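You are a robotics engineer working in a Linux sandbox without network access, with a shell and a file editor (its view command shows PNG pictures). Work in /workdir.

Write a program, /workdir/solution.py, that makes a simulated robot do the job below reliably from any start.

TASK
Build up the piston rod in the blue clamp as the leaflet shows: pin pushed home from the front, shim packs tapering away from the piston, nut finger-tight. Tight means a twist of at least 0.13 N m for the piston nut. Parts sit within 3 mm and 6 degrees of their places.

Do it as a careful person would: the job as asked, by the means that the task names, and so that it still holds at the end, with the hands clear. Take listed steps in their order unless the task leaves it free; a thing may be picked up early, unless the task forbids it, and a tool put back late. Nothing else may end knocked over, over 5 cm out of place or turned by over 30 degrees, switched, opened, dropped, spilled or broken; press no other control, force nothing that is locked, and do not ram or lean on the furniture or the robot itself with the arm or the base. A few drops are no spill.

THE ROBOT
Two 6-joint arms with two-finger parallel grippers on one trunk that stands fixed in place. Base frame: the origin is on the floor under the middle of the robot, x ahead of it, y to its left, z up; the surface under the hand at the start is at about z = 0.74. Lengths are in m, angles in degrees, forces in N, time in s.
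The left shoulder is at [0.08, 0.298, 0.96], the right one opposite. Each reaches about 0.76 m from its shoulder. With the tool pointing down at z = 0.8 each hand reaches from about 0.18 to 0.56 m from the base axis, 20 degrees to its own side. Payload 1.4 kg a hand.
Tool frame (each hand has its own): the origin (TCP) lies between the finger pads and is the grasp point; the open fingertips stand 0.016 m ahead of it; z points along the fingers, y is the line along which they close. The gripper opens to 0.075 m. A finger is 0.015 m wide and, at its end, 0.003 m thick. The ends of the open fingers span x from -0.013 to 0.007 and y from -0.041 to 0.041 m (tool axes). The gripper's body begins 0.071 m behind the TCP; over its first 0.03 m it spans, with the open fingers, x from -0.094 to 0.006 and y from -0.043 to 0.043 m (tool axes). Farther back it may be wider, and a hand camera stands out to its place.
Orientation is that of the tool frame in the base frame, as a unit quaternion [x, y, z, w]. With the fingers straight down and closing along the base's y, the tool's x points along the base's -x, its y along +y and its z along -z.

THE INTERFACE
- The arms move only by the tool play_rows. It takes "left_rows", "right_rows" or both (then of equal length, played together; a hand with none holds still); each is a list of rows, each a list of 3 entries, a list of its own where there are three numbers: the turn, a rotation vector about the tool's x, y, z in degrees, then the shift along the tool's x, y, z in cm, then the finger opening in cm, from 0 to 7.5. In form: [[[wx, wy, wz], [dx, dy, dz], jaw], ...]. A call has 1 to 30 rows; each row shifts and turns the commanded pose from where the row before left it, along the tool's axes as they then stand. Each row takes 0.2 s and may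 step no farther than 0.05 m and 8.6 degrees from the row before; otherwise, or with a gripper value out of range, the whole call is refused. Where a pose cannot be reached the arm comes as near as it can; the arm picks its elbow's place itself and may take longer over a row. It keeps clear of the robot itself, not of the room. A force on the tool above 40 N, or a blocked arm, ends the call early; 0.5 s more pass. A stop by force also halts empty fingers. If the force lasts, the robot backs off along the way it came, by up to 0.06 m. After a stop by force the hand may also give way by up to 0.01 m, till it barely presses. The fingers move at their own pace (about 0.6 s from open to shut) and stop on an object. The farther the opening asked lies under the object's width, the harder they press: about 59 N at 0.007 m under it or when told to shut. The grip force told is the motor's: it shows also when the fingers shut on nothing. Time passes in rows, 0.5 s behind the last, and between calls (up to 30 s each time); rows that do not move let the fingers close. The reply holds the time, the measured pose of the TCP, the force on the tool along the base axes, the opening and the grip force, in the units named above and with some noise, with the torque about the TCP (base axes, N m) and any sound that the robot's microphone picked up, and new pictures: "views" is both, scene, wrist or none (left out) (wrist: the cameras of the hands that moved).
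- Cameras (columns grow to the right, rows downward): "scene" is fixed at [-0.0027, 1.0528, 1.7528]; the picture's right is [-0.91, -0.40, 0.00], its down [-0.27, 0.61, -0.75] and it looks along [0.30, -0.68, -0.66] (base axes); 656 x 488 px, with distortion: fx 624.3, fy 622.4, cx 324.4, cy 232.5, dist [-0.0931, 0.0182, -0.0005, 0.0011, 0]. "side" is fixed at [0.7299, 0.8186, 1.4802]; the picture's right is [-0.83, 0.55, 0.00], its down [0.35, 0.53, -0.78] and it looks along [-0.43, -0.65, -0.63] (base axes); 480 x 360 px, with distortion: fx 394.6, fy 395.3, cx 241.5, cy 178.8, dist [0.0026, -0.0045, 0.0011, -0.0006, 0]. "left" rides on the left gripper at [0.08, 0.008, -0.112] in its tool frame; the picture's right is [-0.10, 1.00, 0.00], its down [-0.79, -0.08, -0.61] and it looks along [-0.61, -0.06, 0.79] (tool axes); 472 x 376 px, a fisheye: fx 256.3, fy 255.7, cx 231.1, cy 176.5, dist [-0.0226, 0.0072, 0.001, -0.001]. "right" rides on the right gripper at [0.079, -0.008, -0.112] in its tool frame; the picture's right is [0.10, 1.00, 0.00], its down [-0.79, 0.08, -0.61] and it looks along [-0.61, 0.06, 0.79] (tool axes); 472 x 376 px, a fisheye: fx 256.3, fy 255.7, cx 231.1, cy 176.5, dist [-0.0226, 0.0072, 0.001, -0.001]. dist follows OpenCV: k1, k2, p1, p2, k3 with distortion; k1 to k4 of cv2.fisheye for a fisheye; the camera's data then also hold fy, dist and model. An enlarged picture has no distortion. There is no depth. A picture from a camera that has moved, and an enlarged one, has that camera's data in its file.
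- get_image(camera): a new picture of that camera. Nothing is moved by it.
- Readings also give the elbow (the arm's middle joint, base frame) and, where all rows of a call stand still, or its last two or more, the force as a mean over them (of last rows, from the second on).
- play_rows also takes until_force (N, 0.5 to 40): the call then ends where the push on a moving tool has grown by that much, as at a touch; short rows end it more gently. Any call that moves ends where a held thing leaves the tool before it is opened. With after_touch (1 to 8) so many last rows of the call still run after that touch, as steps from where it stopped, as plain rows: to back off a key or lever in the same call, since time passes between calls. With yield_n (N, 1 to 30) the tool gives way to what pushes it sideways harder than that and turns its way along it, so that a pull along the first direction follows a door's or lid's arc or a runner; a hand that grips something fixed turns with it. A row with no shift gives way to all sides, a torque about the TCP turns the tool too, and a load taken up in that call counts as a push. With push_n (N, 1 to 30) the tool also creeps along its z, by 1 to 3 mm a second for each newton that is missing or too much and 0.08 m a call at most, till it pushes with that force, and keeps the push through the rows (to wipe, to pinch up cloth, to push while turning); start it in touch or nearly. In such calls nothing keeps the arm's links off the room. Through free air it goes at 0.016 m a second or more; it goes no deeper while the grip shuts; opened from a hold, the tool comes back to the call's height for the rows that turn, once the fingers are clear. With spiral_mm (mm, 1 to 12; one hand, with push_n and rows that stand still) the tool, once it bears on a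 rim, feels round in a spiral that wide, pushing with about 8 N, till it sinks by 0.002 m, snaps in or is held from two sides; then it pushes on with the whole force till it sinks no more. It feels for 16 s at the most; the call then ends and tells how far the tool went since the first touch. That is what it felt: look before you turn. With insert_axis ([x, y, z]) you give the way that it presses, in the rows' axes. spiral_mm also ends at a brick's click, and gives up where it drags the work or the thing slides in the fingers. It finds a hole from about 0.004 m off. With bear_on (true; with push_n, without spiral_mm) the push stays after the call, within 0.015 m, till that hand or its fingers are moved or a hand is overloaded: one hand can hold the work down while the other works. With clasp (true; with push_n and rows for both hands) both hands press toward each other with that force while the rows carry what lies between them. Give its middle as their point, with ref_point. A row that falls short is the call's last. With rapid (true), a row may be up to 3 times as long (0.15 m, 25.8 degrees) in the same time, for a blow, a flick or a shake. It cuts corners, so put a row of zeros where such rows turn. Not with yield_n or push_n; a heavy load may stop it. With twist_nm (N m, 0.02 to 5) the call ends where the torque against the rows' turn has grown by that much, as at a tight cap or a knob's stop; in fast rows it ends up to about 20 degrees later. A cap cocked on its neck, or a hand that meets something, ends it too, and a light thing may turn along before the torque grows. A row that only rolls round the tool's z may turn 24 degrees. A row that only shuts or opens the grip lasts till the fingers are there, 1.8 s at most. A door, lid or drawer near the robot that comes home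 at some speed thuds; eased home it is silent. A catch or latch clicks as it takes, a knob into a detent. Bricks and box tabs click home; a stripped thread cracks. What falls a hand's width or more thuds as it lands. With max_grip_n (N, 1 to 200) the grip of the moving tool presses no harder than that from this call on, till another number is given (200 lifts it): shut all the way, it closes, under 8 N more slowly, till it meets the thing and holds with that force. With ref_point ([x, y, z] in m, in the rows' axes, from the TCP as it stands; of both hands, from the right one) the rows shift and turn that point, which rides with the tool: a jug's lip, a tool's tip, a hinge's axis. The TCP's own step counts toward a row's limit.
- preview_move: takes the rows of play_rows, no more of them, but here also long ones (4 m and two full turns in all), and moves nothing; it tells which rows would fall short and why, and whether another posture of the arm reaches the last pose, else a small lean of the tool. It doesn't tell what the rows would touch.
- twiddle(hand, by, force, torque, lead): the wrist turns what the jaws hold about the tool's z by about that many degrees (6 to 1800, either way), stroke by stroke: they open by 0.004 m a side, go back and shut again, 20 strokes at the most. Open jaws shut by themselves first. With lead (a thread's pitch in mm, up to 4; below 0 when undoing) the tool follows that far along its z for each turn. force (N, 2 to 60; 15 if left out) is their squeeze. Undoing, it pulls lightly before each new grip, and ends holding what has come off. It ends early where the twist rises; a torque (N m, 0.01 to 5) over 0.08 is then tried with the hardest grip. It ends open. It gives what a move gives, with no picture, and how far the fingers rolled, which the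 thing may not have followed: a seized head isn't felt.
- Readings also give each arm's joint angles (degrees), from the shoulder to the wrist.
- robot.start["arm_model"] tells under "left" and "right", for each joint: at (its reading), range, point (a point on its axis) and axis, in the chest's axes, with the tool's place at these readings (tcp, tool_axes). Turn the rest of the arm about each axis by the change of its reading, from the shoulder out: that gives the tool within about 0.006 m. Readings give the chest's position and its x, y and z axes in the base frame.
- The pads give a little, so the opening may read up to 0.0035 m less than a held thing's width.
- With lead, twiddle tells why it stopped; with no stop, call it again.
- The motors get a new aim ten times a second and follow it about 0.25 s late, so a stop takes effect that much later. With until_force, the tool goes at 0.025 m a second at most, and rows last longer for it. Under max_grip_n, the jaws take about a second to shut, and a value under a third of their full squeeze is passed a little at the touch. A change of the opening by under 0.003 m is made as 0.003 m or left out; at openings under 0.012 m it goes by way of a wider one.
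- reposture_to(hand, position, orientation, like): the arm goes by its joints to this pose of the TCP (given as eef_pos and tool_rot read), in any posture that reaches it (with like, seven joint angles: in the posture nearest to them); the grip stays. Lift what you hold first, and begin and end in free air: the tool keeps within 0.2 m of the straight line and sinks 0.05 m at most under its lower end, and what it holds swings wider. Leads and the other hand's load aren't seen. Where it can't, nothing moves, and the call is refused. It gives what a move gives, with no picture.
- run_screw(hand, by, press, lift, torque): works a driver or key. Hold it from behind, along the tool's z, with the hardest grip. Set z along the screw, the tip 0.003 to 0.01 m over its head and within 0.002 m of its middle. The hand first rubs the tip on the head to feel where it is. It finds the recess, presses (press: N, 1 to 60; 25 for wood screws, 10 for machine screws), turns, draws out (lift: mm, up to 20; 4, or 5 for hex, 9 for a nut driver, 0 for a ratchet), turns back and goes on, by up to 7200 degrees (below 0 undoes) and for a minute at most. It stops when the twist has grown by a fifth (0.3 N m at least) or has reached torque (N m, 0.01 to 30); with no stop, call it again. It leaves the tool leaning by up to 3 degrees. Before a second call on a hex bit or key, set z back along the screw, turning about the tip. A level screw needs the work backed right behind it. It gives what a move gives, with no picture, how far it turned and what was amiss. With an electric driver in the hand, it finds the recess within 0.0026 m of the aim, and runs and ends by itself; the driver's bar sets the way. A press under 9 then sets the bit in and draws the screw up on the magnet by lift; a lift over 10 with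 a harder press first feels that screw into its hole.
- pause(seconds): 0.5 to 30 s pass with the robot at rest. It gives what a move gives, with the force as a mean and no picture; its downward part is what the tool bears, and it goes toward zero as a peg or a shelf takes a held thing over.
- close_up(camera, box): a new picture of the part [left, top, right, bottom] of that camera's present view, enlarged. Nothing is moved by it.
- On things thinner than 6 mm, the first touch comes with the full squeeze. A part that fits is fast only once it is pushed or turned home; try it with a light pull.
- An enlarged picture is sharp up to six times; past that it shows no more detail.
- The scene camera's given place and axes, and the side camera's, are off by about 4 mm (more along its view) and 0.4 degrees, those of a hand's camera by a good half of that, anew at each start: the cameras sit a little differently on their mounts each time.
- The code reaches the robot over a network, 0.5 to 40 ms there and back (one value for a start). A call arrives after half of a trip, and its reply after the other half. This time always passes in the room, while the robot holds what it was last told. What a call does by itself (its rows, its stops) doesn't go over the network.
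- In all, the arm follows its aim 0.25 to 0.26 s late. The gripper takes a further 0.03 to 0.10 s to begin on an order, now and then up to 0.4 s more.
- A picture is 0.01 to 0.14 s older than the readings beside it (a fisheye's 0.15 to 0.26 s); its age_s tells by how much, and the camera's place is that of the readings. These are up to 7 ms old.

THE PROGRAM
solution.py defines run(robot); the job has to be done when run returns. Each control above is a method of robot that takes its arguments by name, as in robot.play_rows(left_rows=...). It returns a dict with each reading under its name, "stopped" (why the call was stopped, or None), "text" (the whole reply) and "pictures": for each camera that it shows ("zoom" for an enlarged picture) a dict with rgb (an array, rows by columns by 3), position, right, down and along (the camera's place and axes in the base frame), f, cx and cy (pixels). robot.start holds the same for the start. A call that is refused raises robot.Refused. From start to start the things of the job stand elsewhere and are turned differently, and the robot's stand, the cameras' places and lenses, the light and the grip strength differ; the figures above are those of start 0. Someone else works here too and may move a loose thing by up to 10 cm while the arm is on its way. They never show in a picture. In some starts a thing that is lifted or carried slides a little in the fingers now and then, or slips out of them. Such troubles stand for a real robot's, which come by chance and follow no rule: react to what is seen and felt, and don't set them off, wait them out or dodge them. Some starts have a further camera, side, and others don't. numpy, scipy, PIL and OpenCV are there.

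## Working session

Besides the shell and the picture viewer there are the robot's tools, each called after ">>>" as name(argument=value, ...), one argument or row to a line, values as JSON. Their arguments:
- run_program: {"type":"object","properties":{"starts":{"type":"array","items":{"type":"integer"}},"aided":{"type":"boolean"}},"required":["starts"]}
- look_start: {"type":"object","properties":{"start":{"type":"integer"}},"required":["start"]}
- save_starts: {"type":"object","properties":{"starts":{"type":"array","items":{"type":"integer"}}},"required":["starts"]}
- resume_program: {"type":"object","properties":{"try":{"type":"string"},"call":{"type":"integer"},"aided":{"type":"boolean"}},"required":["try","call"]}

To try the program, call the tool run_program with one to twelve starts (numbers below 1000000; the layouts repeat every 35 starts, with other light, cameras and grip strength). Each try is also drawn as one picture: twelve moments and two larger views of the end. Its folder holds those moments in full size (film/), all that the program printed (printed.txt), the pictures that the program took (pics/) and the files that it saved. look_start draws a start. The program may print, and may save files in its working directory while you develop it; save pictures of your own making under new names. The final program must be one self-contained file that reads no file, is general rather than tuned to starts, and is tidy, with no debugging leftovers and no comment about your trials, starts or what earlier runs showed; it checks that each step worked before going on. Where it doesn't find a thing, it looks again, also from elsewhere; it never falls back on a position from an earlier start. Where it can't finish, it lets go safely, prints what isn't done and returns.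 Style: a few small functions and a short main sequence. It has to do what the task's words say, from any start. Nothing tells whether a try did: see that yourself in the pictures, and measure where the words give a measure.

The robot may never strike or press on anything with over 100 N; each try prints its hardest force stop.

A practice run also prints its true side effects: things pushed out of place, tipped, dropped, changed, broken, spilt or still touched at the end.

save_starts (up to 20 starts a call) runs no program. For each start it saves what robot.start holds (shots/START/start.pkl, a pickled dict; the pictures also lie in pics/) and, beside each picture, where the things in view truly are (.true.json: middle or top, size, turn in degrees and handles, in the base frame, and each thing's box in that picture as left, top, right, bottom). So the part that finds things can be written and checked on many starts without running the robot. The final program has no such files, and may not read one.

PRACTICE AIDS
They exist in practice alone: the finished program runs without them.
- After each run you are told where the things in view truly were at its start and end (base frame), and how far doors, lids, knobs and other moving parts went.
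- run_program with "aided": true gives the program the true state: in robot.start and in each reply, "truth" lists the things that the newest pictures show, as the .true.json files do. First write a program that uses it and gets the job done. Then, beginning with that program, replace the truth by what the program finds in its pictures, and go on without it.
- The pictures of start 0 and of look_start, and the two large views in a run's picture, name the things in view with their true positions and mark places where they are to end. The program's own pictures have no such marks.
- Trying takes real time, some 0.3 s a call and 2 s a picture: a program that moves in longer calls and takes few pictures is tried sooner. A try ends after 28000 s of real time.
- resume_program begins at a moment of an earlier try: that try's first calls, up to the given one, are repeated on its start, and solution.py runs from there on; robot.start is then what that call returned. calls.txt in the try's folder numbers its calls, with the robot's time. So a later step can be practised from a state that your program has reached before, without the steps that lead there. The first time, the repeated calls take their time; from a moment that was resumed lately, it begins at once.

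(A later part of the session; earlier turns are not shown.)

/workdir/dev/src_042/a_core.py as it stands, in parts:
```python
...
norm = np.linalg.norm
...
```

```bash
cd /workdir/dev/src; cat i_fit.py j_nut.py k_main.py; cat ../y0.py; cat ../z5.py
```

```text
# ----------------------------------------------------------------- fitting

ATTEMPTS = 10


def enter(arm, mouth, way):
    """Moves what is held along a way that begins at an edge, feeling about if it catches there.
    mouth is the hand's pose at that edge. Tells whether it got to the end."""
    axis = unit(way)
    if not arm.settle(mouth + axis * -0.007, 0.001):
        return False
    arm.glide(mouth + axis * -0.0015, 0.003)
    #~ show(arm,' hover',mouth)
    left = arm.slide(mouth + way, axis, 0.006 + 0.006 * abs(axis[0]), (0.003, 0.004, 0.0055))
    #~ show(arm,' slid left %.1f'%(left*1e3),mouth)
    return left < 0.002 + 0.1 * norm(way)


def line_up(bench, arm):
    """Looks at the part in the hand and at where it goes. Gives the hand's pose for their first touch."""
    part = arm.part
    look_in_hand(arm)
    goal = bench.landmark(arm, part) @ part.home @ Pose(part.way * -part.depth)
    if part.on_rod:
        goal = Pose(goal.p, turn(UP * bearing((arm.tool @ arm.held).R[:, 0])))
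    return goal @ arm.held.inv


def insert(bench, arm):
    """Brings the part in the hand as far along its way as the hand can go."""
    part = arm.part
    way = bench.clamp.R @ part.way
    for _ in range(4):
        arm.settle(line_up(bench, arm) + way * -0.010, 0.0015)
        mouth = line_up(bench, arm)
        if all(enter(arm, mouth + way * start, way * (end - start)) for start, end in part.stages(mouth, arm.held)):
            return
        arm.glide(arm.tool + way * ((mouth.p - arm.tool.p) @ way - 0.015), 0.01)
    raise Trouble("it caught on its way in")


def shortfall(bench, arm, part, expected=(0,)):
    """How far a part is seen to stand short of its home; infinite if it is not seen there."""
    home = (bench.mark(arm, part) if part.on_rod else bench.landmark(arm, part)) @ part.home
    spread = [1, 1, 3, 0.002, 0.002, 0.002] if part.on_rod else [0.5] * 3 + list(0.0004 + 0.003 * abs(part.way))
    #~ TAG[0]=part.name.replace(' ','')+'_seat'
    view = arm.look(home(part.middle - 0.03 * EX * part.way), 0.032 + 0.01 * part.way[0], True)
    pose, share = max((locate(view, part.fitted, home @ Pose(part.way * -gap), spread, part.spins) for gap in expected),
                      key=lambda found: found[1])
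    #~ log(' seat',fmt(home.inv@pose),round(share,2))
    return -home.inv(pose.p) @ part.way if share > 0.55 else np.inf


def inspect(bench, part, expected=(0,)):
    """The same from a better place, and the arm that looked."""
    point = (bench.mark(None, part) @ part.home)(part.middle - 0.03 * EX * part.way)
    for lean, arm, aside in itertools.product((45, 35, 55), sorted(bench.arms, key=lambda arm: norm(point - arm.root)), (0, 25, -25)):
        heading, arm.jaw = bearing(point - arm.root) + aside, OPEN
        tool = hand_at(point + turn(UP * heading) @ [-0.06, 0, 0.05], heading, lean)
        if merit(arm, [tool], bench.solids(), OPEN) > 0:
            bench.travel(arm, tool)
            return shortfall(bench, arm, part, expected), arm
    return np.inf, None


def push_pin(bench, gap):
    """Pushes on the pin's knob with the tips of the shut fingers."""
    for heading, lean, arm in itertools.product((0, 30, 50, 65), (40, 30), sorted(bench.arms, key=lambda arm: norm(bench.clamp.p - arm.root))):
        home = bench.mark(arm, bench.pin) @ bench.pin.home
        axis, R = home.R[:, 0], home.R @ turn(EY * -15) @ attitude(-heading * arm.side, lean)
        end = Pose(home(EX * -KNOB) - R @ [-0.002, 0, 0.015], R)
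        start = end + axis * -(gap + 0.01)
        if merit(arm, [start, start + UP * 0.03, end], bench.surroundings() + bench.stack[:1], 0.001) > 0:
            #~ log(' push',arm.name,heading,lean,arm.posture(start).round())
            arm.jaw = 0
            bench.travel(arm, start + UP * 0.03)
            arm.settle(start, 0.001)
            left = arm.slide(end + axis * 0.002, axis, 0.018)
            #~ show(arm,' pushed left %.1f'%(left*1e3),end)
            return arm.shift(axis * -0.02 + UP * 0.03)


def pin_goes_home(bench):
    """Checks the pin and pushes it while it stands out. Tells whether it is home."""
    for _ in range(4):
        gap = inspect(bench, bench.pin, np.arange(0, 0.04, 0.009))[0]
        #~ log('pin gap %.1f'%(gap*1e3),now())
        if not 0.0012 < gap < PIN_LENGTH:
            break
        push_pin(bench, gap)
    return gap < 0.0025


def is_fitted(bench, part):
    return pin_goes_home(bench) if part is bench.pin else abs(inspect(bench, part)[0]) < 0.005


def fit_part(bench, part):
    """Takes a part to its place and lets go. Tells whether it is seen to sit there."""
    arm, put = fetch(bench, part)
    #~ trial(bench,arm,put)
    ahead, held = put + part.way * -0.016 + UP * 0.004, arm.held
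    if part is bench.rod:
        bench.travel(arm, ahead + UP * 0.045)
        look_in_hand(arm)
    bench.travel(arm, ahead @ held @ arm.held.inv)
    insert(bench, arm)
    arm.release(opening(part))
    part.astray = True
    seated = part is not bench.pin and abs(shortfall(bench, arm, part)) < 0.004
    arm.back_off()
    return seated or is_fitted(bench, part)


def install(bench, part):
    """Fits a part; where that fails, looks for it anew and starts over."""
    for attempt in range(ATTEMPTS):
        #~ log('==',part.name,attempt,now())
        try:
            if attempt:
                let_go(bench)
                part.astray |= attempt > 1 and part.on_rod
                bench.survey()
            if fit_part(bench, part) if part.pose else is_fitted(bench, part):
                return bench.note_fitted(part)
            why = "it does not sit right" if part.pose else "it was not found"
        except Trouble as trouble:
            why = trouble
        #~ log('TROUBLE',why,now())
    raise Trouble("%s: %s" % (part.name, why))


# --------------------------------------------------------------------- nut

PITCH, WIDE, SNUG = 0.00125, 0.036, 0.014
TIGHT, FIRM = 0.27, 0.38  # N m as read, which includes the joints' friction


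class Spanner:
    """Turns the nut on the rod by strokes of a leaning hand about the rod's axis."""

    def __init__(self, bench):
        self.bench, self.nut = bench, bench.nut
        for self.sweep, spare, self.lean, self.arm, aside in itertools.product(
                (120, 60), (10, 6, 3), (45, 50, 55, 60), bench.arms, (0, -4, 4)):
            tip = bench.mark(self.arm, self.nut).p
            self.middle = bearing(tip - self.arm.root) + aside
            if all(reachable(self.arm.posture(hand_at(tip, self.middle + self.sweep * side, self.lean)), spare)
                   for side in (-0.5, 0, 0.5)):
                return
        raise Trouble("the nut is out of reach")

    def approach(self, first):
        """Looks at the nut and sets the open fingers at its flats, heading at first or up to 60 degrees on.
        Gives the point between them and how far the nut stands above its seat."""
        arm, nut = self.arm, self.nut
        seat, arm.jaw = self.bench.mark(arm, nut) @ nut.seat, WIDE
        self.bench.travel(arm, hand_at(seat(UP * 0.038), first - 30, self.lean))
        #~ TAG[0]='nut_on'
        view = arm.look(seat(UP * 0.008), 0.026, True)
        pose, share = locate(view, nut.shape, seat + UP * 0.003, [1, 1, 8, 0.003, 0.003, 0.003], nut.all_spins)
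        #~ log(' nut',fmt(seat.inv@pose),round(share,2),now())
        if share < 0.45:
            raise Trouble("the nut is not seen on the rod")
        centre, heading = pose.p + UP * 0.0102, first - (first - bearing(pose.R[:, 0]) - 30) % 60
        arm.settle(hand_at(centre + UP * 0.012, heading, self.lean), 0.003)
        arm.settle(hand_at(centre, heading, self.lean), 0.0008)
        return centre, pose.p[2] - seat.p[2]

    def run_down(self):
        """Spins the nut on with a light grip till it resists."""
        arm, first, last = self.arm, self.middle + self.sweep / 2, self.middle - self.sweep / 2
        centre, height = self.approach(first)
        trim, lowest = arm.aim.p - arm.read.p, centre[2] - max(height, 0)
        for _ in range(int(2500 / self.sweep)):
            centre[2] = max(centre[2] - PITCH * self.sweep / 360, lowest)
            arm.jaw = SNUG
            stopped = arm.swing(centre + trim, self.lean, last, 15, twist_nm=0.12)
            #~ show(arm,' stroke %s %.2f'%(stopped and stopped[:60],self.twist()),hand_at(centre,last,self.lean))
            if stopped or arm.width > self.nut.width + 0.0006:
                break
            arm.jaw = WIDE
            arm.swing(centre + trim, self.lean, first)
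            miss = centre - arm.tool(GRASP)
            #~ show(arm,' back',hand_at(centre,first,self.lean))
            trim += 0.6 * miss
            if norm(miss) > 0.0025:
                arm.settle(hand_at(centre, first, self.lean), 0.0012)
        self.let_go()

    def twist(self):
        arm = self.arm
        return (arm.torque - np.cross(arm.tool.R @ GRASP, arm.force))[2]

    def tighten(self):
        """Turns the nut in small steps with a hard grip. Tells whether it is tight on its seat."""
        arm, twist = self.arm, 0
        centre, height = self.approach(self.middle + 45)
        arm.grip(0)
        trim, heading = arm.aim.p - arm.read.p, bearing(arm.tool.R[:, 2])
        end = max(heading - 50, self.middle - 50)
        while heading > end and twist < FIRM and abs(arm.width - self.nut.width) < 0.0018:
            heading -= 4 if twist < 0.1 else 2
            arm.swing(centre + trim, self.lean, heading)
            twist = max(twist, self.twist())
            #~ log('  tight h %.1f lag %.1f'%(heading,bearing(arm.tool.R[:,2])-heading),'twist %.2f'%self.twist(),arm.torque[2],arm.force,arm.width)
        self.let_go()
        return twist >= TIGHT and height < 0.004

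    def let_go(self):
        self.arm.grip(WIDE)
        self.arm.shift(UP * 0.028)


def screw_nut_down(bench):
    spanner = Spanner(bench)
    #~ log('spanner',spanner.arm.name,spanner.sweep,spanner.lean,now())
    for _ in range(4):
        spanner.run_down()
        if spanner.tighten():
            return
    raise Trouble("the nut is not tight")


# -------------------------------------------------------------------- main

def build(bench):
    bench.arms[1].park([UNKNOWN])
    bench.clamp = measure_arms(bench.arms, bench.clamp)
    bench.survey()
    for part in list(bench.loose):
        #~ if skip(bench,part):continue
        install(bench, part)
        #~ stash(bench,part.name.replace(' ',''))
    screw_nut_down(bench)
    if not pin_goes_home(bench):
        raise Trouble("the pin is not home")


def run(robot):
    #~ robot=Spy(robot)
    bench = Bench(robot)
    for step in (build, let_go, Bench.park):
        try:
            step(bench)
        except (Trouble, robot.Refused) as trouble:
            print("Not done:", trouble, "| still loose:", ", ".join(part.name for part in bench.loose) or "nothing")
    #~ log('END',now())
_install=install;_fails=[]
def install(bench,part):
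    if _T[0]>3300 or len(_fails)>1 or time.time()-_T[1]>6500: raise Trouble('dev limit')
    try:_install(bench,part)
    except Trouble as t:
        log('FAILED',t,now());_fails.append(part.name);stash(bench,'fail'+part.name.replace(' ',''))
        if not part.on_rod or part is bench.nut:raise
        part.pose=None;bench.loose.remove(part)
        for p in bench.loose:
            if p.name in('stop plate','nut'):break
            p.home=p.home+UP*-part.height;p.depth+=part.height
def screw_nut_down(bench,f=screw_nut_down):
    if _fails:raise Trouble('skipped '+str(_fails))
    f(bench)
NAMES={'spring':'top-out spring','piston':'banded piston','rod':'eyed piston rod','pin':'clamp pin'}
COUNT,P_DROP,P_PIN,P_ROD,P_SLIDE=5,1.,.3,0,.6
SLIDE=[0];_rng=[None];_dropped=set()
def trial(bench,arm,put):
    part=arm.part
    if part is bench.rod and SLIDE[0]:
        put.p[2]-=SLIDE[0];arm.held=arm.held@Pose(UP*SLIDE[0]);part.core=UP*.066;log(' SLIDE',SLIDE[0]);SLIDE[0]=0
    if part in _dropped or _rng[0].uniform()>(P_ROD if part is bench.rod else P_PIN if part is bench.pin else P_DROP):_dropped.add(part);return
    _dropped.add(part)
    for other in bench.arms:
        if other is not arm:other.park(bench.solids())
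    DROP[0]=_rng[0].uniform(.1,.9)
_seek=Bench.seek
def _seek2(self,part,views):
    for t in TRUTH.values():
        if t['name']==NAMES.get(part.name,part.name) or ('shim' in part.name and 'shim' in t['name'] and abs(t['size'][0]-part.width)<.0007):log(' truth',t['centre'],t['tilt'],t['foot_top_z'])
    stash(self,'seek%d'%_N[0]);return _seek(self,part,views)
Bench.seek=_seek2
_survey=Bench.survey
def _survey2(self):TRUTH.clear();_survey(self)
Bench.survey=_survey2
def build(bench):
    bench.arms[1].park([UNKNOWN])
    bench.clamp = measure_arms(bench.arms, bench.clamp)
    bench.survey();rng=_rng[0]=np.random.default_rng(int(bench.clamp.p[0]*1e6))
    rest=bench.loose[2:];far=[k for k,p in enumerate(rest) if p.pose and min(norm((p.pose.p-a.root)[:2]) for a in bench.arms)>.64];chosen=[rest[k] for k in sorted(set(list(rng.permutation(len(rest))[:COUNT-len(far)])+far))]
    if rng.uniform()<P_SLIDE:SLIDE[0]=rng.uniform(.012,.045);bench.rod.core=UP*(.066+SLIDE[0])
    top=SEAT;last=None;low=rest[:8]
    for part in bench.loose[:2]+chosen:
        if time.time()-_T[1]>LIMIT:break
        if part.on_rod and part is not bench.nut:
            part.recess*=bool(last and last.name=='seal head')
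            if part not in low:top=max(top,SHOULDER)
            top-=part.recess;part.home,part.depth=Pose(UP*(top-TIP)),TIP-top
        bench.loose.remove(part);bench.loose.insert(0,part)
        try:
            install(bench,part);log('DONE',part.name,now())
            if part.on_rod:top+=part.height;last=part
        except Exception as t:
            log('FAILED',t if isinstance(t,Trouble) else 'CRASH '+traceback.format_exc(),now());let_go(bench)
            if part is bench.rod:raise
            bench.loose.remove(part)
LIMIT=2400
ATTEMPTS=4
```

```bash
cd /workdir; cat dev/lg.sh; sed -n 1,60p dev/hooks.py; grep -n "" runs/042_start64/log.txt | sed -n 1,40p | cut -c1-200
```

```text
# lg.sh RUN FROM N [extra filter]
grep -v -E "hardest press|out of reach, app|STASH|^tips|^cal${4:+|$4}" /workdir/runs/$1/log.txt | grep -A$3 -m1 -E "$2" | sed -E 's/ real=[0-9]+ cpu=[0-9]+//; s/array//; s/ +/ /g; s/\[ /[/g' | cut -c1-${W:-135}
import pickle, time
from PIL import Image
np.set_printoptions(precision=4,suppress=True,linewidth=200)
_L=open('log.txt','a'); _N=[0]; TAG=['cal']; SAVE=[True]; DEBUG=[]; _T=[0,time.time(),time.process_time()]; BARE=False; DROP=[None]; TRUTH={}
def log(*a): print(*a,file=_L,flush=True)
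def now(): return '#%d t=%d real=%d cpu=%d'%(_N[0],_T[0],time.time()-_T[1],time.process_time()-_T[2])
def fmt(P): return str((P.p*1000).round(1))+str(turn_of(P.R).round(1))
def skip(bench,part): return BARE and part.on_rod and part is not bench.nut and (bench.loose.append(bench.loose.pop(bench.loose.index(part))) or True)
def trial(bench,arm,put): pass
class Spy:
    def __init__(s,r): s._r=r; s.start=r.start; s.Refused=r.Refused; s.last=r.start
    def __getattr__(s,n):
        f=getattr(s._r,n)
        def call(**k):
            drop=n=='play_rows' and DROP[0] is not None
            if drop:
                key=[a for a in k if a.endswith('_rows')][0];rows=k[key];j=int(DROP[0]*len(rows));DROP[0]=None
                k[key]=rows[:j]+[[a,b,6.5] for a,b,c in rows[j:j+3]];log(' DROP at row',j,'of',len(rows))
            r=f(**k);_N[0]+=1
            if drop:r['stopped']='injected: the held thing left the tool';log(' dropped near',r[key[:-5]+'_eef_pos'])
            for t in r.get('truth') or ():TRUTH[t['name'],t['size'][0],tuple(np.round(t['centre'],2))]=t
            if 'left_eef_pos' in r:s.last=r;_T[0]=r['t']
            x=[l[:200] for l in r.get('text','').split('\n') if l and not l.startswith(('left_','right_','chest','t:','left joints','right joints','truth','stopped')) and 'stops so far' not in l]
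            if n not in('close_up','get_image','preview_move') and (x or r.get('stopped')): log('  !#%d'%_N[0],n,{a:b for a,b in k.items() if 'rows' not in a},'STOP',r.get('stopped'),x)
            return r
        return call
_look=Arm.look
def _look2(self,point,half,*a,**k):
    v=_look(self,point,half,*a,**k);v.name='%04d_%s'%(_N[0],TAG[0])
    if SAVE[0]:
        pic=dict(v.lens,rgb=cv2.imencode('.jpg',v.rgb,[1,97,cv2.IMWRITE_JPEG_SAMPLING_FACTOR,cv2.IMWRITE_JPEG_SAMPLING_FACTOR_444])[1])
        pickle.dump(dict(pic=pic,cam=(v.pose.p,v.pose.R),tool=(self.tool.p,self.tool.R),w=self.width,point=point,arm=self.name,clear=np.packbits(v.clear),held=self.part and (self.held.p,self.held.R)),open(v.name+'.pkl','wb'))
    return v
Arm.look=_look2
_fit=fit
def fit(view,shape,pose,*a,**k):
    P,share=_fit(view,shape,pose,*a,**k)
    if hasattr(view,'name') and 'tile' not in view.name:
        d=view.__dict__.setdefault('dots',{});d[getattr(shape,'__qualname__','s')]=(traced(view,shape,P)[1],share)
        im=(255*(view.rgb/255)**.8).astype(np.uint8)
        for i,(px,sh) in enumerate(d.values()):
            c=[(255,0,0),(0,255,0),(255,255,0)][i%3]
            for u in px:cv2.circle(im,(int(u[0]*16),int(u[1]*16)),17,c,-1,shift=4)
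            cv2.putText(im,'%.2f'%sh,(5+70*i,460),0,.7,c,2)
        Image.fromarray(im).save(view.name+'.jpg',quality=80)
    return P,share
def show(arm,tag='',goal=None):
    t=arm.tool;r=arm.robot.last
    log(tag,'#%d'%_N[0],*(['err',((t.p-goal.p)*1000).round(1),'rot',turn_of(t.R@goal.R.T).round(1)] if goal else [t.p]),'F',arm.force,'w',arm.width,r[arm.name+'_grasp_force'])
def stash(b,name):
    r=b.arms[0].robot
    def enc(o):
        if isinstance(o,(Pose,Solid,Part,Arm,Bench)):return ('@',type(o).__name__,id(o),{k:enc(v) for k,v in o.__dict__.items() if k not in('robot','lens','first_views')})
        if isinstance(o,(list,tuple)):return type(o)(enc(v) for v in o)
        if isinstance(o,dict):return ('%',[(enc(k),enc(v)) for k,v in o.items()])
        return o
    pickle.dump((enc(b),_N[0],[dict(a.lens,rgb=np.zeros(a.lens['rgb'].shape,np.uint8)) for a in b.arms]),open(f'state_{name}.pk','wb'));log('STASH',name,now())
def revive(robot):
    import base64,zlib
    e,n,L=pickle.loads(zlib.decompress(base64.b64decode(STATE)));_N[0]=n;seen={}
1:tips [ 2.5  2.5 -1.1][-0.  0.  0.] 0.89
2:cal left True 8 [0.5267 0.1269 0.74  ] [-0.  -0.   0.4  0.6 -0.  -2.3]
3:tips [-5.8 -2.5 -0.5][-0.  0.  0.] 0.91
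4:cal right True 8 [0.5286 0.132  0.74  ] [-0.6  0.8 -0.4  1.4  0.7  2.5]
5:cal worst [1.8 1.5 5.  0.5 1.5 0.7]
6:leaflet 0.0694475307128942 [194.8 -99.4   0. ][ 0.   0.  -0.1]
7:survey #102 t=107 real=381 cpu=56 missing [] {}
8:== rod 0 #102 t=107 real=381 cpu=56
9: plan left lean 57 57 [ 17.  39. 108. -25.   0.  -0.] [-32.  31. 104.   4.  44. -39.] [0.5834 0.4574 0.8234] [0.5216 0.1288 0.8734]
10: sight [0.7 1.8 1.5][ 0.5  0.2 -1.1] 0.66 col 0.0
11: sight [ 0.2  1.  -0. ][ 0.  -0.2  0.1] 0.63 col 0.0
12: grip #112 err [ 0.3  0.6 -0.3] rot [-0.  -0.2  0.1] F [-0.4  0.1  1.6] w 0.0133 51.1
13: narrow [-0.7  2.3 -0.7][-1.7  0.2  0.4] 0.12 wide [ 0.3 -9.3  5. ][-7.2 21.2  0.1] 0.22
14: in hand [-0.7  2.3 -0.7][-1.7  0.2  0.4] 0.12
15: narrow [ 0.6 -0.9  0.1][ 1.4 -0.6 -1.9] 0.13 wide [-4.5  6.5 -1.3][-4.4  7.7 -1.1] 0.17
16: in hand [  0.6  -0.9 -15.9][ 1.4 -0.6 -1.9] 0.13
17: narrow [-0.1  1.7  1. ][-1.6 -0.1 -0.8] 0.13 wide [-0.8  8.6 -6.3][  6.5 -18.3   0.3] 0.29
18: in hand [ -0.8   8.6 -38.3][  6.5 -18.3   0.3] 0.29
19: narrow [ 0.1 -1.4 -0.9][1.  0.1 0.1] 0.1 wide [-5.5  8.2  2.5][0.1 0.5 0.7] 0.37
20: in hand [ -5.5   8.2 -45.5][0.1 0.5 0.7] 0.37
21:TROUBLE it sits askew in the fingers #134 t=165 real=430 cpu=59
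22:== rod 1 #134 t=165 real=430 cpu=59
23: down #144 err [-2.7 -1.4 55.1] rot [-0.  -2.4 -0.3] F [-0.6 -0.8  1.3] w 0.0119 50.8
24:survey #194 t=230 real=533 cpu=100 missing [] {'pin': [0.292, 0.119, 0.772], 'spring': [0.607, 0.187, 0.74]}
25: plan right lean 57 57 [ 36.  37. 105.   2.  48. -47.] [45. 49. 76. -1. -9.  6.] [0.3802 0.0605 0.8234] [0.5222 0.1277 0.8734]
26: sight [-1.  -0.9 16.7][ 0.5  0.5 -0.6] 0.17 col 0.0
27:TROUBLE it is no longer where it was #197 t=265 real=552 cpu=101
28:== rod 2 #197 t=265 real=552 cpu=101
29:survey #245 t=311 real=634 cpu=141 missing [] {}
30: plan right lean 57 57 [ 36.  37. 105.   2.  48. -47.] [45. 49. 76. -2. -9.  6.] [0.3812 0.0609 0.8234] [0.5222 0.1277 0.8734]
31: sight [-4.6 -8.6  5.9][ 0.4  0.2 13.5] 0.09 col 0.0
32:TROUBLE it is no longer where it was #248 t=346 real=654 cpu=142
33:== rod 3 #248 t=346 real=654 cpu=142
34:survey #296 t=391 real=736 cpu=182 missing [] {}
35: plan right lean 57 57 [ 37.  37. 107.   2.  48. -47.] [44. 49. 77. -2. -6.  4.] [0.3735 0.0605 0.8234] [0.5224 0.1274 0.8734]
36: sight [-10.4  -7.4   9.3][0.4 0.  0.3] 0.13 col 0.0
37:TROUBLE it is no longer where it was #299 t=427 real=757 cpu=183
38:== rod 4 #299 t=427 real=757 cpu=183
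39:survey #347 t=472 real=840 cpu=226 missing [] {}
40: plan right lean 57 57 [ 46.  26. 132. -34.  11.  -7.] [ 50.  57.  60.  16. -35.  27.] [0.3579 0.0492 0.8234] [0.5209 0.1311 0.8734]
```

```bash
cd /workdir; grep -n "^#1[01][0-9] \|^#12[0-9] " runs/042_start64/verbose.txt | cut -c1-220 | head -40; head -3 runs/042_start64/verbose.txt
```

```text
36:#102 r tile cmd [   2.5 -114.9   36.9] went [   1.  -116.4   38.4] lead [ 1.5 -0.1 -0.3] F [1.4 0.3 0.3] w 0.0749 0.1 T [-0.03  0.03 -0.03]
37:#103 l tile cmd [ 336.8   24.4 -204.9] went [ 336.2   27.4 -204.5] lead [-1.1 -1.6 -1.9] F [-0.3  0.6  0.6] w 0.0315 0.1 T [-0.01  0.04 -0.02]
38:#106 l rod_sight cmd [18.8  4.9 -0.4] went [17.7  3.6 -0.2] lead [ 0.1 -0.4 -2.2] F [-0.8  0.2  0.5] w 0.0315 0.1 T [ 0.01  0.   -0.01]
39:#107 l rod_sight cmd [10.4  4.  -0.2] went [ 9.7  3.4 -0.9] lead [ 0.8  0.3 -1.5] F [-0.1 -0.2 -0.1] w 0.0315 0.1 T [-0.02  0.    0.  ]
40:#108 l rod_sight cmd [0.7 0.6 0.7] went [0.  0.1 0.1] lead [ 1.5  0.8 -0.9] F [ 0.2 -0.7 -0.6] w 0.0315 0.1 T [ 0.04 -0.01  0.  ]
41:#111 l rod_sight cmd [0.8 1.6 0.6] went [ 0.4  1.8 -0.1] lead [ 2.   0.5 -0.2] F [-0.8  0.2  0.5] w 0.0315 0.0 T [ 0.02 -0.03 -0.03]
42:#112 l rod_sight cmd [0. 0. 0.] went [0.7 0.4 0.4] lead [ 1.3  0.1 -0.6] F [-0.4  0.1  1.6] w 0.0133 51.1 T [0.   0.07 0.02]
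43:#113 l rod_sight cmd [-0. -0.  5.] went [-0.2 -0.2  0.5] lead [1.4 0.3 3.9] F [-0.5 -0.1 -1. ] w 0.0133 51.2 T [ 0.09 -0.04  0.02]
44:#114 l rod_sight cmd [0.2 0.2 5. ] went [-1.3  0.1  0.6] lead [2.9 0.4 8.3] F [ 1.3 -0.8 -3.2] w 0.0133 50.7 T [ 0.04 -0.11  0.02]
45:#115 l rod_sight cmd [1.5 0.1 5. ] went [-0.3 -0.2  0.3] lead [ 4.7  0.7 13.1] F [ 1.6  1.1 -1.9] w 0.0133 50.7 T [ 0.06 -0.09  0.01]
46:#116 l rod_sight cmd [1.8 0.3 5. ] went [-1.  -0.6  0. ] lead [ 7.5  1.6 18.1] F [ 1.  -0.1 -2.9] w 0.0133 50.8 T [-0.03 -0.05  0.03]
47:#117 l rod_sight cmd [2.8 0.9 5. ] went [0.1 0.8 0.7] lead [10.2  1.7 22.5] F [ 1.5  0.6 -4. ] w 0.0133 51.1 T [0.07 0.03 0.04]
48:#118 l rod_sight cmd [2.7 0.1 5.1] went [ 4.  -0.8 12.4] lead [ 8.8  2.6 15.1] F [-0.7 -0.3 -0.5] w 0.0143 0.4 T [0.   0.01 0.04]
49:#119 l rod_sight cmd [-1.4  0.9  5. ] went [-0.7  0.6  0.4] lead [ 8.2  2.9 19.7] F [ 0.9  0.2 -3.7] w 0.0133 51.0 T [ 0.02 -0.11 -0.01]
50:#120 l rod_sight cmd [-0.7  0.3  5. ] went [-1.8 -0.6  1.5] lead [ 9.3  3.8 23.2] F [ 1.5  0.6 -4.4] w 0.0133 51.0 T [ 0.01 -0.1   0.01]
51:#121 l rod_sight cmd [1.1 0.9 3.7] went [-1.1  0.5  1.6] lead [11.5  4.1 25.3] F [ 0.2  0.1 -4.2] w 0.0133 51.2 T [ 0.03 -0.11  0.02]
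52:#122 l rod_sight cmd [2.2 0.4 2.1] went [ 0.8 -1.5 -0.1] lead [13.   6.  27.4] F [-1.3 -0.3 -3.5] w 0.0133 51.0 T [ 0.   -0.04 -0.04]
53:#123 l rod_sight cmd [1.4 1.9 2.2] went [-0.1  2.2  1. ] lead [14.5  5.7 28.6] F [ 1.4  0.1 -2.2] w 0.0133 50.8 T [0.02 0.03 0.02]
54:#124 l rod_sight cmd [ 1.5 -0.3  1.2] went [0.1 0.  0.2] lead [15.9  5.4 29.6] F [-0.4 -0.5 -3.1] w 0.0133 50.8 T [-0.01  0.   -0.02]
55:#125 l rod_sight cmd [ 0.  0. 30.] went [10.6  3.  47.4] lead [ 5.3  2.4 12.2] F [ 1.3  0.4 -1.7] w 0.0115 51.2 T [ 0.07  0.01 -0.01]
56:#126 l rod_sight cmd [ -82.1 -339.3   46.6] went [ -81.7 -248.7   76.5] lead [  4.9 -88.3 -17.8] F [ 3.2 10.1  0. ] w 0.0133 50.8 T [ 1.99 -0.54  0.13]
#1 r cal cmd [-83.  -31.5  53.7] went [-84.1 -30.8  53.8] lead [ 1.1 -0.7 -0.1] F [0.1 0.2 0.2] w 0.0749 0.1 T [-0.01  0.05  0.01]
#2 l cal cmd [128.7 -99.2  45.4] went [127.5 -99.   45.9] lead [ 1.2 -0.2 -0.5] F [ 2.  -0.6  2.2] w 0.0749 0.2 T [-0.02  0.01  0.  ]
#7 l cal cmd [-222.7  126.3   57.2] went [-223.   126.7   58.8] lead [ 1.3 -0.7 -1.8] F [-0.5 -1.  -1.5] w 0.0749 0.1 T [ 0.   -0.01  0.06]
```

```bash
cd /workdir; for r in runs/042_start5[6-9] runs/042_start6[0-35-7] runs/041_start4[5-9]; do echo $r; awk '/rod_sight/ && / (5[0-9]|4[0-9]|6[0-9])\.[0-9] T/ {print}' $r/verbose.txt | head -16 | sed -E 's/ rod_sight cmd/ /; s/ T .*//; s/ +/ /g; s/\[ /[/g' | awk '{printf "%s", $0 "\n"}' | python3 -c "
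import sys,re
out=[]
for l in sys.stdin:
    v=re.findall(r'\[([^\]]*)\]',l)
    w=[float(x) for x in v[1].split()];le=[float(x) for x in v[2].split()]
    out.append('%.0f/%.0f,%.0f'%(w[2],le[2],le[0]))
print('  '+' '.join(out))"; done
```

```text
runs/042_start56
  -0/-3,-0 0/2,-0 0/7,1 1/11,2 0/16,7 0/20,11 1/25,15 0/29,18 2/32,19 1/36,20 5/36,20 4/36,19 6/35,18 32/33,14 72/18,8
runs/042_start57
  0/3,-0 1/8,-0 0/12,2 0/17,5 0/21,6 0/26,7 2/30,8 4/30,8 4/31,8 4/32,9 2/34,9 2/34,8 33/31,7 64/21,9
runs/042_start58
  0/-1,-1 0/3,0 1/7,4 0/12,8 1/17,12 2/20,14 2/23,17 4/24,18 4/24,18 5/24,17 4/22,15 29/22,15 79/14,9
runs/042_start59
  -0/1,1 1/4,2 -0/10,4 0/14,8 0/19,12 0/24,15 2/27,17 2/30,18 4/31,19 6/31,19 5/30,18 32/28,15 68/20,12
runs/042_start60
  0/-3,-1 0/2,-1 0/6,1 0/11,4 0/16,8 -0/21,11 2/24,14 2/27,16 3/28,18 5/28,17 5/28,16 1/28,16 32/27,13 72/18,12
runs/042_start61
  -1/-2,1 0/2,1 0/7,1 0/12,3 1/16,6 1/20,9 3/22,11 3/25,12 5/25,12 5/25,12 2/25,12 32/23,8 64/23,10
runs/042_start62
  -1/1,0 0/6,0 0/10,2 1/15,5 1/18,9 1/23,12 2/26,13 5/26,14 4/27,13 6/27,12 32/25,9 61/23,14
runs/042_start63
  -1/-2,2 0/3,1 0/8,2 0/12,6 2/15,9 2/18,11 2/22,13 4/22,14 5/22,14 6/20,13 30/21,11 61/25,11
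runs/042_start65
  -2/2,0 1/6,1 -0/11,3 1/16,6 0/20,9 0/25,11 2/28,14 3/30,16 2/33,17 3/34,18 5/34,18 2/34,17 33/31,15 69/23,9
runs/042_start66
  0/-0,-0 0/4,0 0/9,4 0/14,9 0/18,13 1/22,17 1/26,19 2/29,20 6/28,19 6/27,18 5/24,15 28/25,15 72/18,11
runs/042_start67
  0/-2,-1 1/3,1 0/8,5 0/12,10 0/17,14 2/21,16 2/24,18 5/24,19 5/24,18 6/22,17 30/22,14 68/17,10
runs/041_start45
  0/-2,0 1/3,-0 0/8,2 0/12,4 1/16,7 -0/22,12 1/26,16 1/30,18 1/34,20 4/34,20 6/34,20 5/33,19 33/31,15 76/19,12
runs/041_start46
  -1/3,2 1/7,3 0/12,6 -0/17,10 0/22,13 1/26,16 1/29,17 3/32,18 5/32,19 5/32,18 7/30,17 32/29,15 67/26,10
runs/041_start47
  0/0,2 0/5,4 0/10,7 0/14,11 2/17,14 2/19,16 4/20,18 2/23,18 5/23,18 5/22,16 31/21,15 65/18,10
runs/041_start48
  0/-1,1 1/4,3 0/8,6 0/13,10 1/17,14 3/19,16 3/21,17 5/21,17 4/22,17 4/21,17 30/21,15 62/21,14
runs/041_start49
  0/-1,-1 1/3,-2 1/7,0 -0/12,4 1/17,9 -1/23,13 2/26,16 1/30,19 4/31,18 3/34,16 7/31,15 4/29,15 29/30,15 76/20,9
```

```bash
cd /workdir
python3 - <<'E'
import re,glob
import numpy as np
for f in sorted(glob.glob('runs/04[12]_*/verbose.txt')):
    big=[]
    for l in open(f):
        v=re.findall(r'\[([^\]]*)\]',l)
        if len(v)<3: continue
        c,w,le=[np.array([float(x) for x in re.findall(r'-?\d+\.?\d*',s)]) for s in v[:3]]
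        if np.linalg.norm(c)>80 or np.linalg.norm(le)>42: big.append((np.linalg.norm(le),l.split()[0],l.split()[2],int(np.linalg.norm(c))))
    big.sort(reverse=True)
    print(f[5:16],[(int(a),b,c,d) for a,b,c,d in big[:2]])
E
W=150 bash dev/lg.sh 042_start59 '== small blue' 62 'hover|slid left|mark|in hand|narrow'
```

```text
041_start45 [(22, '#126', 'rod_sight', 342), (11, '#865', 'piston_sight', 330)]
041_start46 [(28, '#126', 'rod_sight', 254), (7, '#785', 'smallblueshims_sight', 337)]
041_start47 [(22, '#124', 'rod_sight', 334), (9, '#1073', 'nut_on', 418)]
041_start48 [(26, '#127', 'rod_sight', 271), (10, '#838', 'piston_sight', 300)]
041_start49 [(21, '#124', 'rod_sight', 352), (21, '#586', 'spring_sight', 80)]
041_start50 [(22, '#121', 'rod_sight', 351), (7, '#843', 'piston_sight', 509)]
041_start51 [(15, '#124', 'rod_sight', 341), (10, '#1442', 'tile', 566)]
041_start52 [(93, '#253', 'pin_sight', 4), (92, '#254', 'pin_sight', 0)]
041_start53 [(17, '#124', 'rod_sight', 352), (9, '#830', 'piston_sight', 348)]
041_start54 [(21, '#129', 'rod_sight', 344), (5, '#378', 'tile', 167)]
041_start55 [(65, '#1816', 'smallsilvershims_sight', 40), (51, '#1815', 'smallsilvershims_sight', 0)]
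041_start72 [(20, '#126', 'rod_sight', 292), (9, '#741', 'tile', 90)]
042_start56 [(19, '#126', 'rod_sight', 359), (8, '#810', 'stopplate_sight', 386)]
042_start57 [(23, '#131', 'rod_sight', 278), (7, '#407', 'sealhead_sight', 277)]
042_start58 [(16, '#124', 'rod_sight', 350), (7, '#829', 'piston_sight', 318)]
042_start59 [(90, '#825', 'smallblueshims_sight', 5), (86, '#824', 'smallblueshims_sight', 5)]
042_start60 [(21, '#124', 'rod_sight', 302), (5, '#379', 'sealhead_sight', 258)]
042_start61 [(26, '#125', 'rod_sight', 358), (9, '#987', 'piston_sight', 317)]
042_start62 [(28, '#132', 'rod_sight', 376), (10, '#788', 'piston_sight', 343)]
042_start63 [(27, '#122', 'rod_sight', 354), (9, '#365', 'sealhead_sight', 394)]
042_start64 [(90, '#126', 'rod_sight', 352), (55, '#136', 'rod_hand', 33)]
042_start65 [(53, '#1155', 'smallsilvershims_sight', 6), (50, '#1166', 'smallsilvershims_sight', 2)]
042_start66 [(22, '#123', 'rod_sight', 335), (11, '#835', 'piston_sight', 342)]
042_start67 [(21, '#122', 'rod_sight', 298), (9, '#744', 'piston_sight', 312)]
== small blue shims 0 #700 t=694
 plan right lean 40 40 [4. 45. 99. -1. -15. 18.] [33. 24. 80. 36. -0. -0.] [0.5714 -0.2913 0.7743] [0.4746 -0.0232 0.989 ]
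 sight [-2.3 -1.3 -1.7][-0.4 -0.5 0.7] 0.94 col 0.8
 sight [-0.3 -0.2 -0.1][0. 0. 1.7] 0.92 col 1.6
 grip #711 err [-0.2 -0.4 -0.7] rot [0. 0.1 0.1] F [0.3 0.2 0.2] w 0.022 21.1
 !#715 play_rows {} STOP stopped in row 6 (right hand): the held thing left the tool; the commanded pose is now the measured one ['heard: thud']
TROUBLE it slipped out of the fingers #715 t=711
== small blue shims 1 #715 t=711
survey #763 t=756 missing [] {}
 look right 0.24 35 0
 look right 0.24 35 50
 seek w 0.62 [0.5665 -0.1684 0.75 ] 2 score 0.78 (([0.5766, -0.1676, 0.7411]), 'tilt 0') #769 t=772
 move small blue shims right lean 45 45 [14. 47. 102. -15. 0. -0.] [49. 30. 139. -34. -3. 3.] [0.5708 -0.1691 0.7583] [0.3234 -0.0032 0.7583]
 sight [-0.7 -0.9 -1.5][-0.2 0.1 0.8] 0.97 col 1.0
 sight [-0.7 0.8 -0.3][0.2 0.1 2.7] 0.96 col 1.4
 grip #790 err [0.7 -6.1 7.9] rot [-0.4 -0.2 -0.8] F [-0.5 -0.8 4. ] w 0.0 0.6
 sight [-0.7 2.3 -0.9][-0.1 0.1 0.1] 0.78 col 1.4
 grip #805 err [-0.3 -2.9 4.4] rot [-0.2 -1.7 -0.8] F [3.2 0.7 3.6] w 0.0 0.5
 sight [0.2 10.5 -1.5][-0.4 -0.1 -4. ] 1.0 col 1.9
 grip #827 err [-2.4 4. -1.6] rot [0.1 -0.6 -0.6] F [0.2 -0.6 9.2] w 0.0 42.4
TROUBLE the grip missed it #829 t=846
== small blue shims 2 #829 t=846
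survey #877 t=891 missing [] {'large blue shims': [0.445, -0.418, 0.762], 'large silver shims': [0.48, -0.322, 0.762], 'medium silver shims': [0.385, 
 look right 0.24 35 0
 look right 0.24 20 50
 seek w 0.00 [0.571 -0.1561 0.7369] 2 score -0.14 (([0.5659, -0.1508, 0.741 ]), 'tilt 0') #883 t=908
 look right 0.24 35 0
 look right 0.24 35 50
 seek w 0.69 [0.527 -0.16 0.75 ] 2 score 0.85 (([0.5366, -0.1642, 0.7411]), 'tilt 0') #889 t=918
 plan right lean 30 30 [10. 66. 54. 63. 30. -96.] [33. 35. 58. 57. 0. -0.] [0.5376 -0.1676 0.7596] [0.4761 -0.0223 0.9962]
 sight [0.8 0.7 -1.9][0.2 -1. -0.7] 0.85 col 0.5
 sight [-0.8 0.7 -0. ][0. 0.2 -0.3] 0.73 col 0.9
 grip #903 err [-3.6 -0.8 -1.8] rot [0.5 -0.2 -0.3] F [0.3 -0.3 4.3] w 0.0 3.5
 sight [13.1 3.2 -1. ][-0. 0.1 0.6] 0.94 col 0.4
 !#918 play_rows {'max_grip_n': 25} STOP stopped in row 3 (right hand): the held thing left the tool; the commanded pose is now the measured one []
 grip #918 err [-8.7 15.8 0.9] rot [1.2 0.1 0.1] F [0.2 0.2 0.3] w 0.0 42.1
 sight [-10.1 -5.6 1.2][0.1 -0.2 0.3] 0.85 col 0.3
 grip #933 err [-2.5 0.1 -2.2] rot [0.7 0.1 -0.4] F [-0.2 -0.5 4. ] w 0.0 6.9
TROUBLE the grip missed it #935 t=975
== small blue shims 3 #935 t=975
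survey #983 t=1020 missing [] {}
 look right 0.24 35 0
 look right 0.24 35 50
 seek w 0.00 [0.537 -0.161 0.7393] 2 score 0.98 (([0.5299, -0.1421, 0.741 ]), 'tilt 0') #989 t=1036
 plan right lean 45 45 [18. 42. 114. -21. 0. -0.] [33. 19. 88. 28. 0. -0.] [0.5242 -0.1439 0.7583] [0.474 -0.0237 0.995 ]
 sight [2.3 -1.6 4.7][-0.1 -0.6 -0. ] 0.01 col 3.2
TROUBLE it is no longer where it was #993 t=1050
== small blue shims 4 #993 t=1050
survey #1041 t=1094 missing [] {}
 look right 0.24 35 0
 look right 0.24 35 50
 seek w 0.00 [0.5299 -0.1421 0.741 ] 2 score -0.07 (([0.5191, -0.1379, 0.7653]), 'tilt 49') #1047 t=1111
 look left 0.24 35 0
 look right 0.24 35 0
 seek w 0.59 [0.4419 -0.1713 0.75 ] 2 score 0.98 (([0.4472, -0.1705, 0.7411]), 'tilt 0') #1055 t=1132
 plan left lean 45 45 [-51. 60. 76. -1. 0. -0.] [-37. 24. 81. 30. -0. -0.] [0.4434 -0.1658 0.7583] [0.4738 -0.0152 0.9952]
 sight [-0.3 1.9 -0. ][-0.1 -0.3 -1.9] 0.97 col 0.8
 sight [-0.6 -0.4 -0.2][-0.1 0.1 1. ] 0.92 col 1.5
 grip #1070 err [1.3 -1.3 -1.8] rot [-1.5 -1.2 -0. ] F [0.4 1.2 1.3] w 0.0217 20.1
 seat [-0.2 0.2 -0.2][-0.5 -0.8 0.5] 0.83
== large blue shims 0 #1107 t=1188
 plan right lean 45 45 [-17. 27. 138. -30. -0. 0.] [33. 19. 89. 27. 0. -0.] [0.4386 -0.4155 0.7738] [0.474 -0.0237 0.9885]
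 sight [-2.9 0.3 -1.6][-0.6 -0.3 1.3] 0.98 col 0.8
```

```bash
cd /workdir; awk -F'[# ]' '$2>=772 && $2<=829' runs/042_start59/verbose.txt | sed -E 's/ r smallblueshims_sight//; s/ +/ /g; s/\[ /[/g; s/ T .*//' | cut -c1-120
```

```text
#774 cmd [-1.8 -2.5 -29.7] went [-1.2 -3.3 -26.7] lead [-2. -0.6 -4.5] F [-0.2 -0.2 0.8] w 0.0354 0.0
#775 cmd [-0.5 0.8 -16.4] went [4.3 1.7 -8.3] lead [-6.8 -1.5 -12.6] F [-1.3 -0.3 2.6] w 0.0354 0.2
#776 cmd [-4.8 -0.9 -8.1] went [3.8 -0.1 -0.6] lead [-15.4 -2.3 -20.2] F [-1.8 -0.3 4. ] w 0.0354 0.1
#777 cmd [-8.6 -0.8 -7.5] went [-0.3 0. -0.3] lead [-23.7 -3. -27.4] F [-1.1 0.2 5. ] w 0.0354 0.1
#778 cmd [17.6 2. 18.5] went [-0.2 -0.1 1.5] lead [-5.9 -1. -10.4] F [-0.2 -1.4 1.4] w 0.0354 0.3
#781 cmd [-9. -0. -8.8] went [0.6 0.7 -0.6] lead [-15.5 -1.6 -18.3] F [1.2 0.5 4.5] w 0.0354 0.1
#782 cmd [-9.6 -0.7 -8.2] went [-0.3 1.6 -0.4] lead [-24.8 -3.9 -26.1] F [1. 1.3 3.8] w 0.0354 0.0
#783 cmd [-9.3 -2.3 -7.8] went [-2. 0.2 -0.2] lead [-32.1 -6.4 -33.7] F [-0.2 -0.2 5.2] w 0.0354 0.1
#784 cmd [21.7 4.6 19.5] went [-0.4 -1.1 0.9] lead [-9.9 -0.7 -15. ] F [-2.9 -1.1 2.1] w 0.0354 0.1
#785 cmd [-5.7 -1.2 -3. ] went [-0.3 0.5 0.1] lead [-15.4 -2.4 -18.1] F [-1.7 0.4 5.5] w 0.0354 0.2
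#786 cmd [-8. -2.3 -3. ] went [-0.9 -0.1 0. ] lead [-22.5 -4.6 -21.1] F [2.3 0.7 2.3] w 0.0354 0.1
#787 cmd [-6.4 -2. -3. ] went [-2. -1.4 -0.4] lead [-26.9 -5.1 -23.7] F [0.9 0.5 3.2] w 0.0354 0.1
#788 cmd [-4.1 -0.7 -3. ] went [-2.4 -0.1 -0.4] lead [-28.6 -5.7 -26.3] F [0. 0.3 5. ] w 0.0354 0.1
#789 cmd [1.6 0.4 2.2] went [-1.5 0.1 0.4] lead [-25.5 -5.4 -24.5] F [-0.7 -0.6 3.1] w 0.0354 0.1
#790 cmd [0. 0. 0.] went [0.9 -6.5 -0.3] lead [-26.4 1.1 -24.2] F [-0.5 -0.8 4. ] w 0.0 0.6
#791 cmd [0. 0. 0.] went [-2.9 11. 0.3] lead [-23.5 -9.9 -24.5] F [-0.9 1.4 4.9] w 0.0349 0.0
#792 cmd [2.2 -4.9 -10.2] went [0.6 -0.3 -1.1] lead [-21.9 -14.6 -33.6] F [-6.2 -0.3 7.9] w 0.0349 0.1
#793 cmd [1.6 -4.6 -9.1] went [17.1 -11.8 -1.3] lead [-37.3 -7.4 -41.3] F [-2.4 -0.6 6.5] w 0.035 0.4
#794 cmd [-15.5 7.2 -7.8] went [-0.5 2.9 -0.9] lead [-52.3 -3.1 -48.2] F [3.5 -0.5 5.7] w 0.0351 0.1
#795 cmd [24.2 -5.8 20. ] went [0.3 -2.7 1. ] lead [-28.3 -6.2 -29.2] F [0.3 0.5 2.7] w 0.035 0.1
#798 cmd [-16.6 9.1 -8.9] went [-3.4 3.9 -1. ] lead [-41.6 -0.9 -37.2] F [2.5 -0.7 4.4] w 0.0351 1.0
#799 cmd [-13.2 5.2 -7.9] went [-1.9 2.1 -0.1] lead [-52.9 2.2 -45. ] F [4.1 -1.7 3.8] w 0.0351 0.8
#800 cmd [19.7 -6.6 12.5] went [0.5 -2. 0.4] lead [-33.7 -2.4 -32.8] F [0.7 -1. 3.1] w 0.0351 0.2
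#801 cmd [-10.8 4.5 -3. ] went [-1. 2.3 -0.2] lead [-43.5 -0.2 -35.6] F [3.4 -0.4 3. ] w 0.0351 0.5
#802 cmd [-10.2 2.3 -3. ] went [-8.1 2.2 -0.3] lead [-45.6 -0.2 -38.3] F [2.9 -0.8 5.4] w 0.0351 0.8
#803 cmd [-5.1 -0.5 -3. ] went [-2.5 0. -0.2] lead [-48.2 -0.7 -41.1] F [3.2 -0.2 5.3] w 0.0351 0.5
#804 cmd [-1.7 -0.4 -3. ] went [-0.1 -0.1 -0.5] lead [-49.9 -1. -43.6] F [1.7 -1.3 7. ] w 0.0351 0.6
#805 cmd [0. 0. 0.] went [-0.4 -2.2 -0.6] lead [-49.5 1.2 -43. ] F [3.2 0.7 3.6] w 0.0 0.5
#806 cmd [0. 0. 0.] went [-3.1 11.7 0. ] lead [-46.4 -10.5 -43. ] F [1. 0.7 6.2] w 0.035 0.1
#807 cmd [3.3 -8.8 -2.4] went [0.7 -1. 0. ] lead [-43.7 -18.4 -45.4] F [1. 1.4 4.5] w 0.0349 0.0
#808 cmd [2.6 -7.8 -2.4] went [0.9 -1.4 -0.8] lead [-42. -24.8 -47. ] F [-1.1 3.9 6. ] w 0.0347 0.0
#809 cmd [1.7 -6.4 -1.6] went [2.3 -3.2 -0.8] lead [-42.5 -28.1 -47.7] F [1.2 4.1 5.7] w 0.0347 0.1
#810 cmd [-0.6 -3.2 -0.8] went [0.4 -0.7 -0.2] lead [-43.5 -30.6 -48.3] F [2.1 3. 6.2] w 0.0347 0.0
#811 cmd [-1. -2.5 -0.6] went [-0.1 -0.7 -0.7] lead [-44.4 -32.4 -48.1] F [0.4 3.2 5.9] w 0.0347 0.1
#812 cmd [-0.9 -1.8 0.1] went [0.1 -0.2 0.3] lead [-45.3 -34.1 -48.3] F [1. 2.9 6.8] w 0.0347 0.1
#813 cmd [-1. -1.6 -0.2] went [-0.1 -1.6 -0.5] lead [-46.2 -34.1 -48. ] F [0.4 4.2 7.5] w 0.0346 0.0
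#816 cmd [-3.9 10.1 -1.3] went [-0.5 0.6 -0.3] lead [-49.5 -24.6 -49. ] F [2.4 1.9 6.1] w 0.0349 0.0
#817 cmd [-3.4 9.5 -1. ] went [-0.2 1.1 -0.3] lead [-52.7 -16.2 -49.7] F [3.4 1.7 5. ] w 0.035 0.1
#818 cmd [-3.2 8.4 -0.7] went [-1. 3.2 -0.2] lead [-54.9 -11. -50.2] F [2. 0.8 8.3] w 0.035 0.5
#819 cmd [-2.2 5.2 -0.5] went [-0.2 0.6 0.4] lead [-56.8 -6.4 -51.1] F [2.6 -0.4 6.6] w 0.0351 0.3
#820 cmd [8.5 -22.1 2.6] went [0.7 -6.2 0.8] lead [-49. -22.3 -49.4] F [2.1 2.9 6.2] w 0.0349 0.1
#821 cmd [-2.4 9.5 -3. ] went [0.1 1.4 -0.7] lead [-51.6 -14.3 -51.7] F [-0.2 0.1 8.8] w 0.0349 0.1
#822 cmd [-2.7 8.1 -3. ] went [-0.1 4.1 -1. ] lead [-54.2 -10.3 -53.7] F [-1.4 -0.7 8.4] w 0.035 0.1
#823 cmd [-5.3 3.3 -3. ] went [0.1 0.6 -0.5] lead [-59.6 -7.6 -56.2] F [1.9 -0.7 9.8] w 0.0351 0.0
#824 cmd [-3.7 3.2 -3. ] went [-0.1 0.5 -0.3] lead [-63.2 -4.9 -58.9] F [2.3 -1.4 8.9] w 0.0351 1.2
#825 cmd [-3.7 2.7 -3. ] went [-0.1 0.5 -0.4] lead [-66.9 -2.7 -61.5] F [1.5 -1.7 11. ] w 0.0351 0.9
#826 cmd [2.4 0.6 3.4] went [-0.2 0. -0.5] lead [-64.3 -2.1 -57.6] F [0. -2.1 8.8] w 0.0351 0.8
#827 cmd [0. 0. 0.] went [-4.7 7.8 -2. ] lead [-59.6 -9.9 -55.6] F [0.2 -0.6 9.2] w 0.0 42.4
#828 cmd [0. 0. 0.] went [-3.2 8.8 0.6] lead [-56.4 -18.7 -56.2] F [-0.6 0.6 9.5] w 0.0349 0.0
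#829 cmd [-0.2 -0.1 40.1] went [-30.9 -9.2 3.1] lead [-25.7 -9.5 -19.2] F [2. 1.3 1.3] w 0.035 0.1
```

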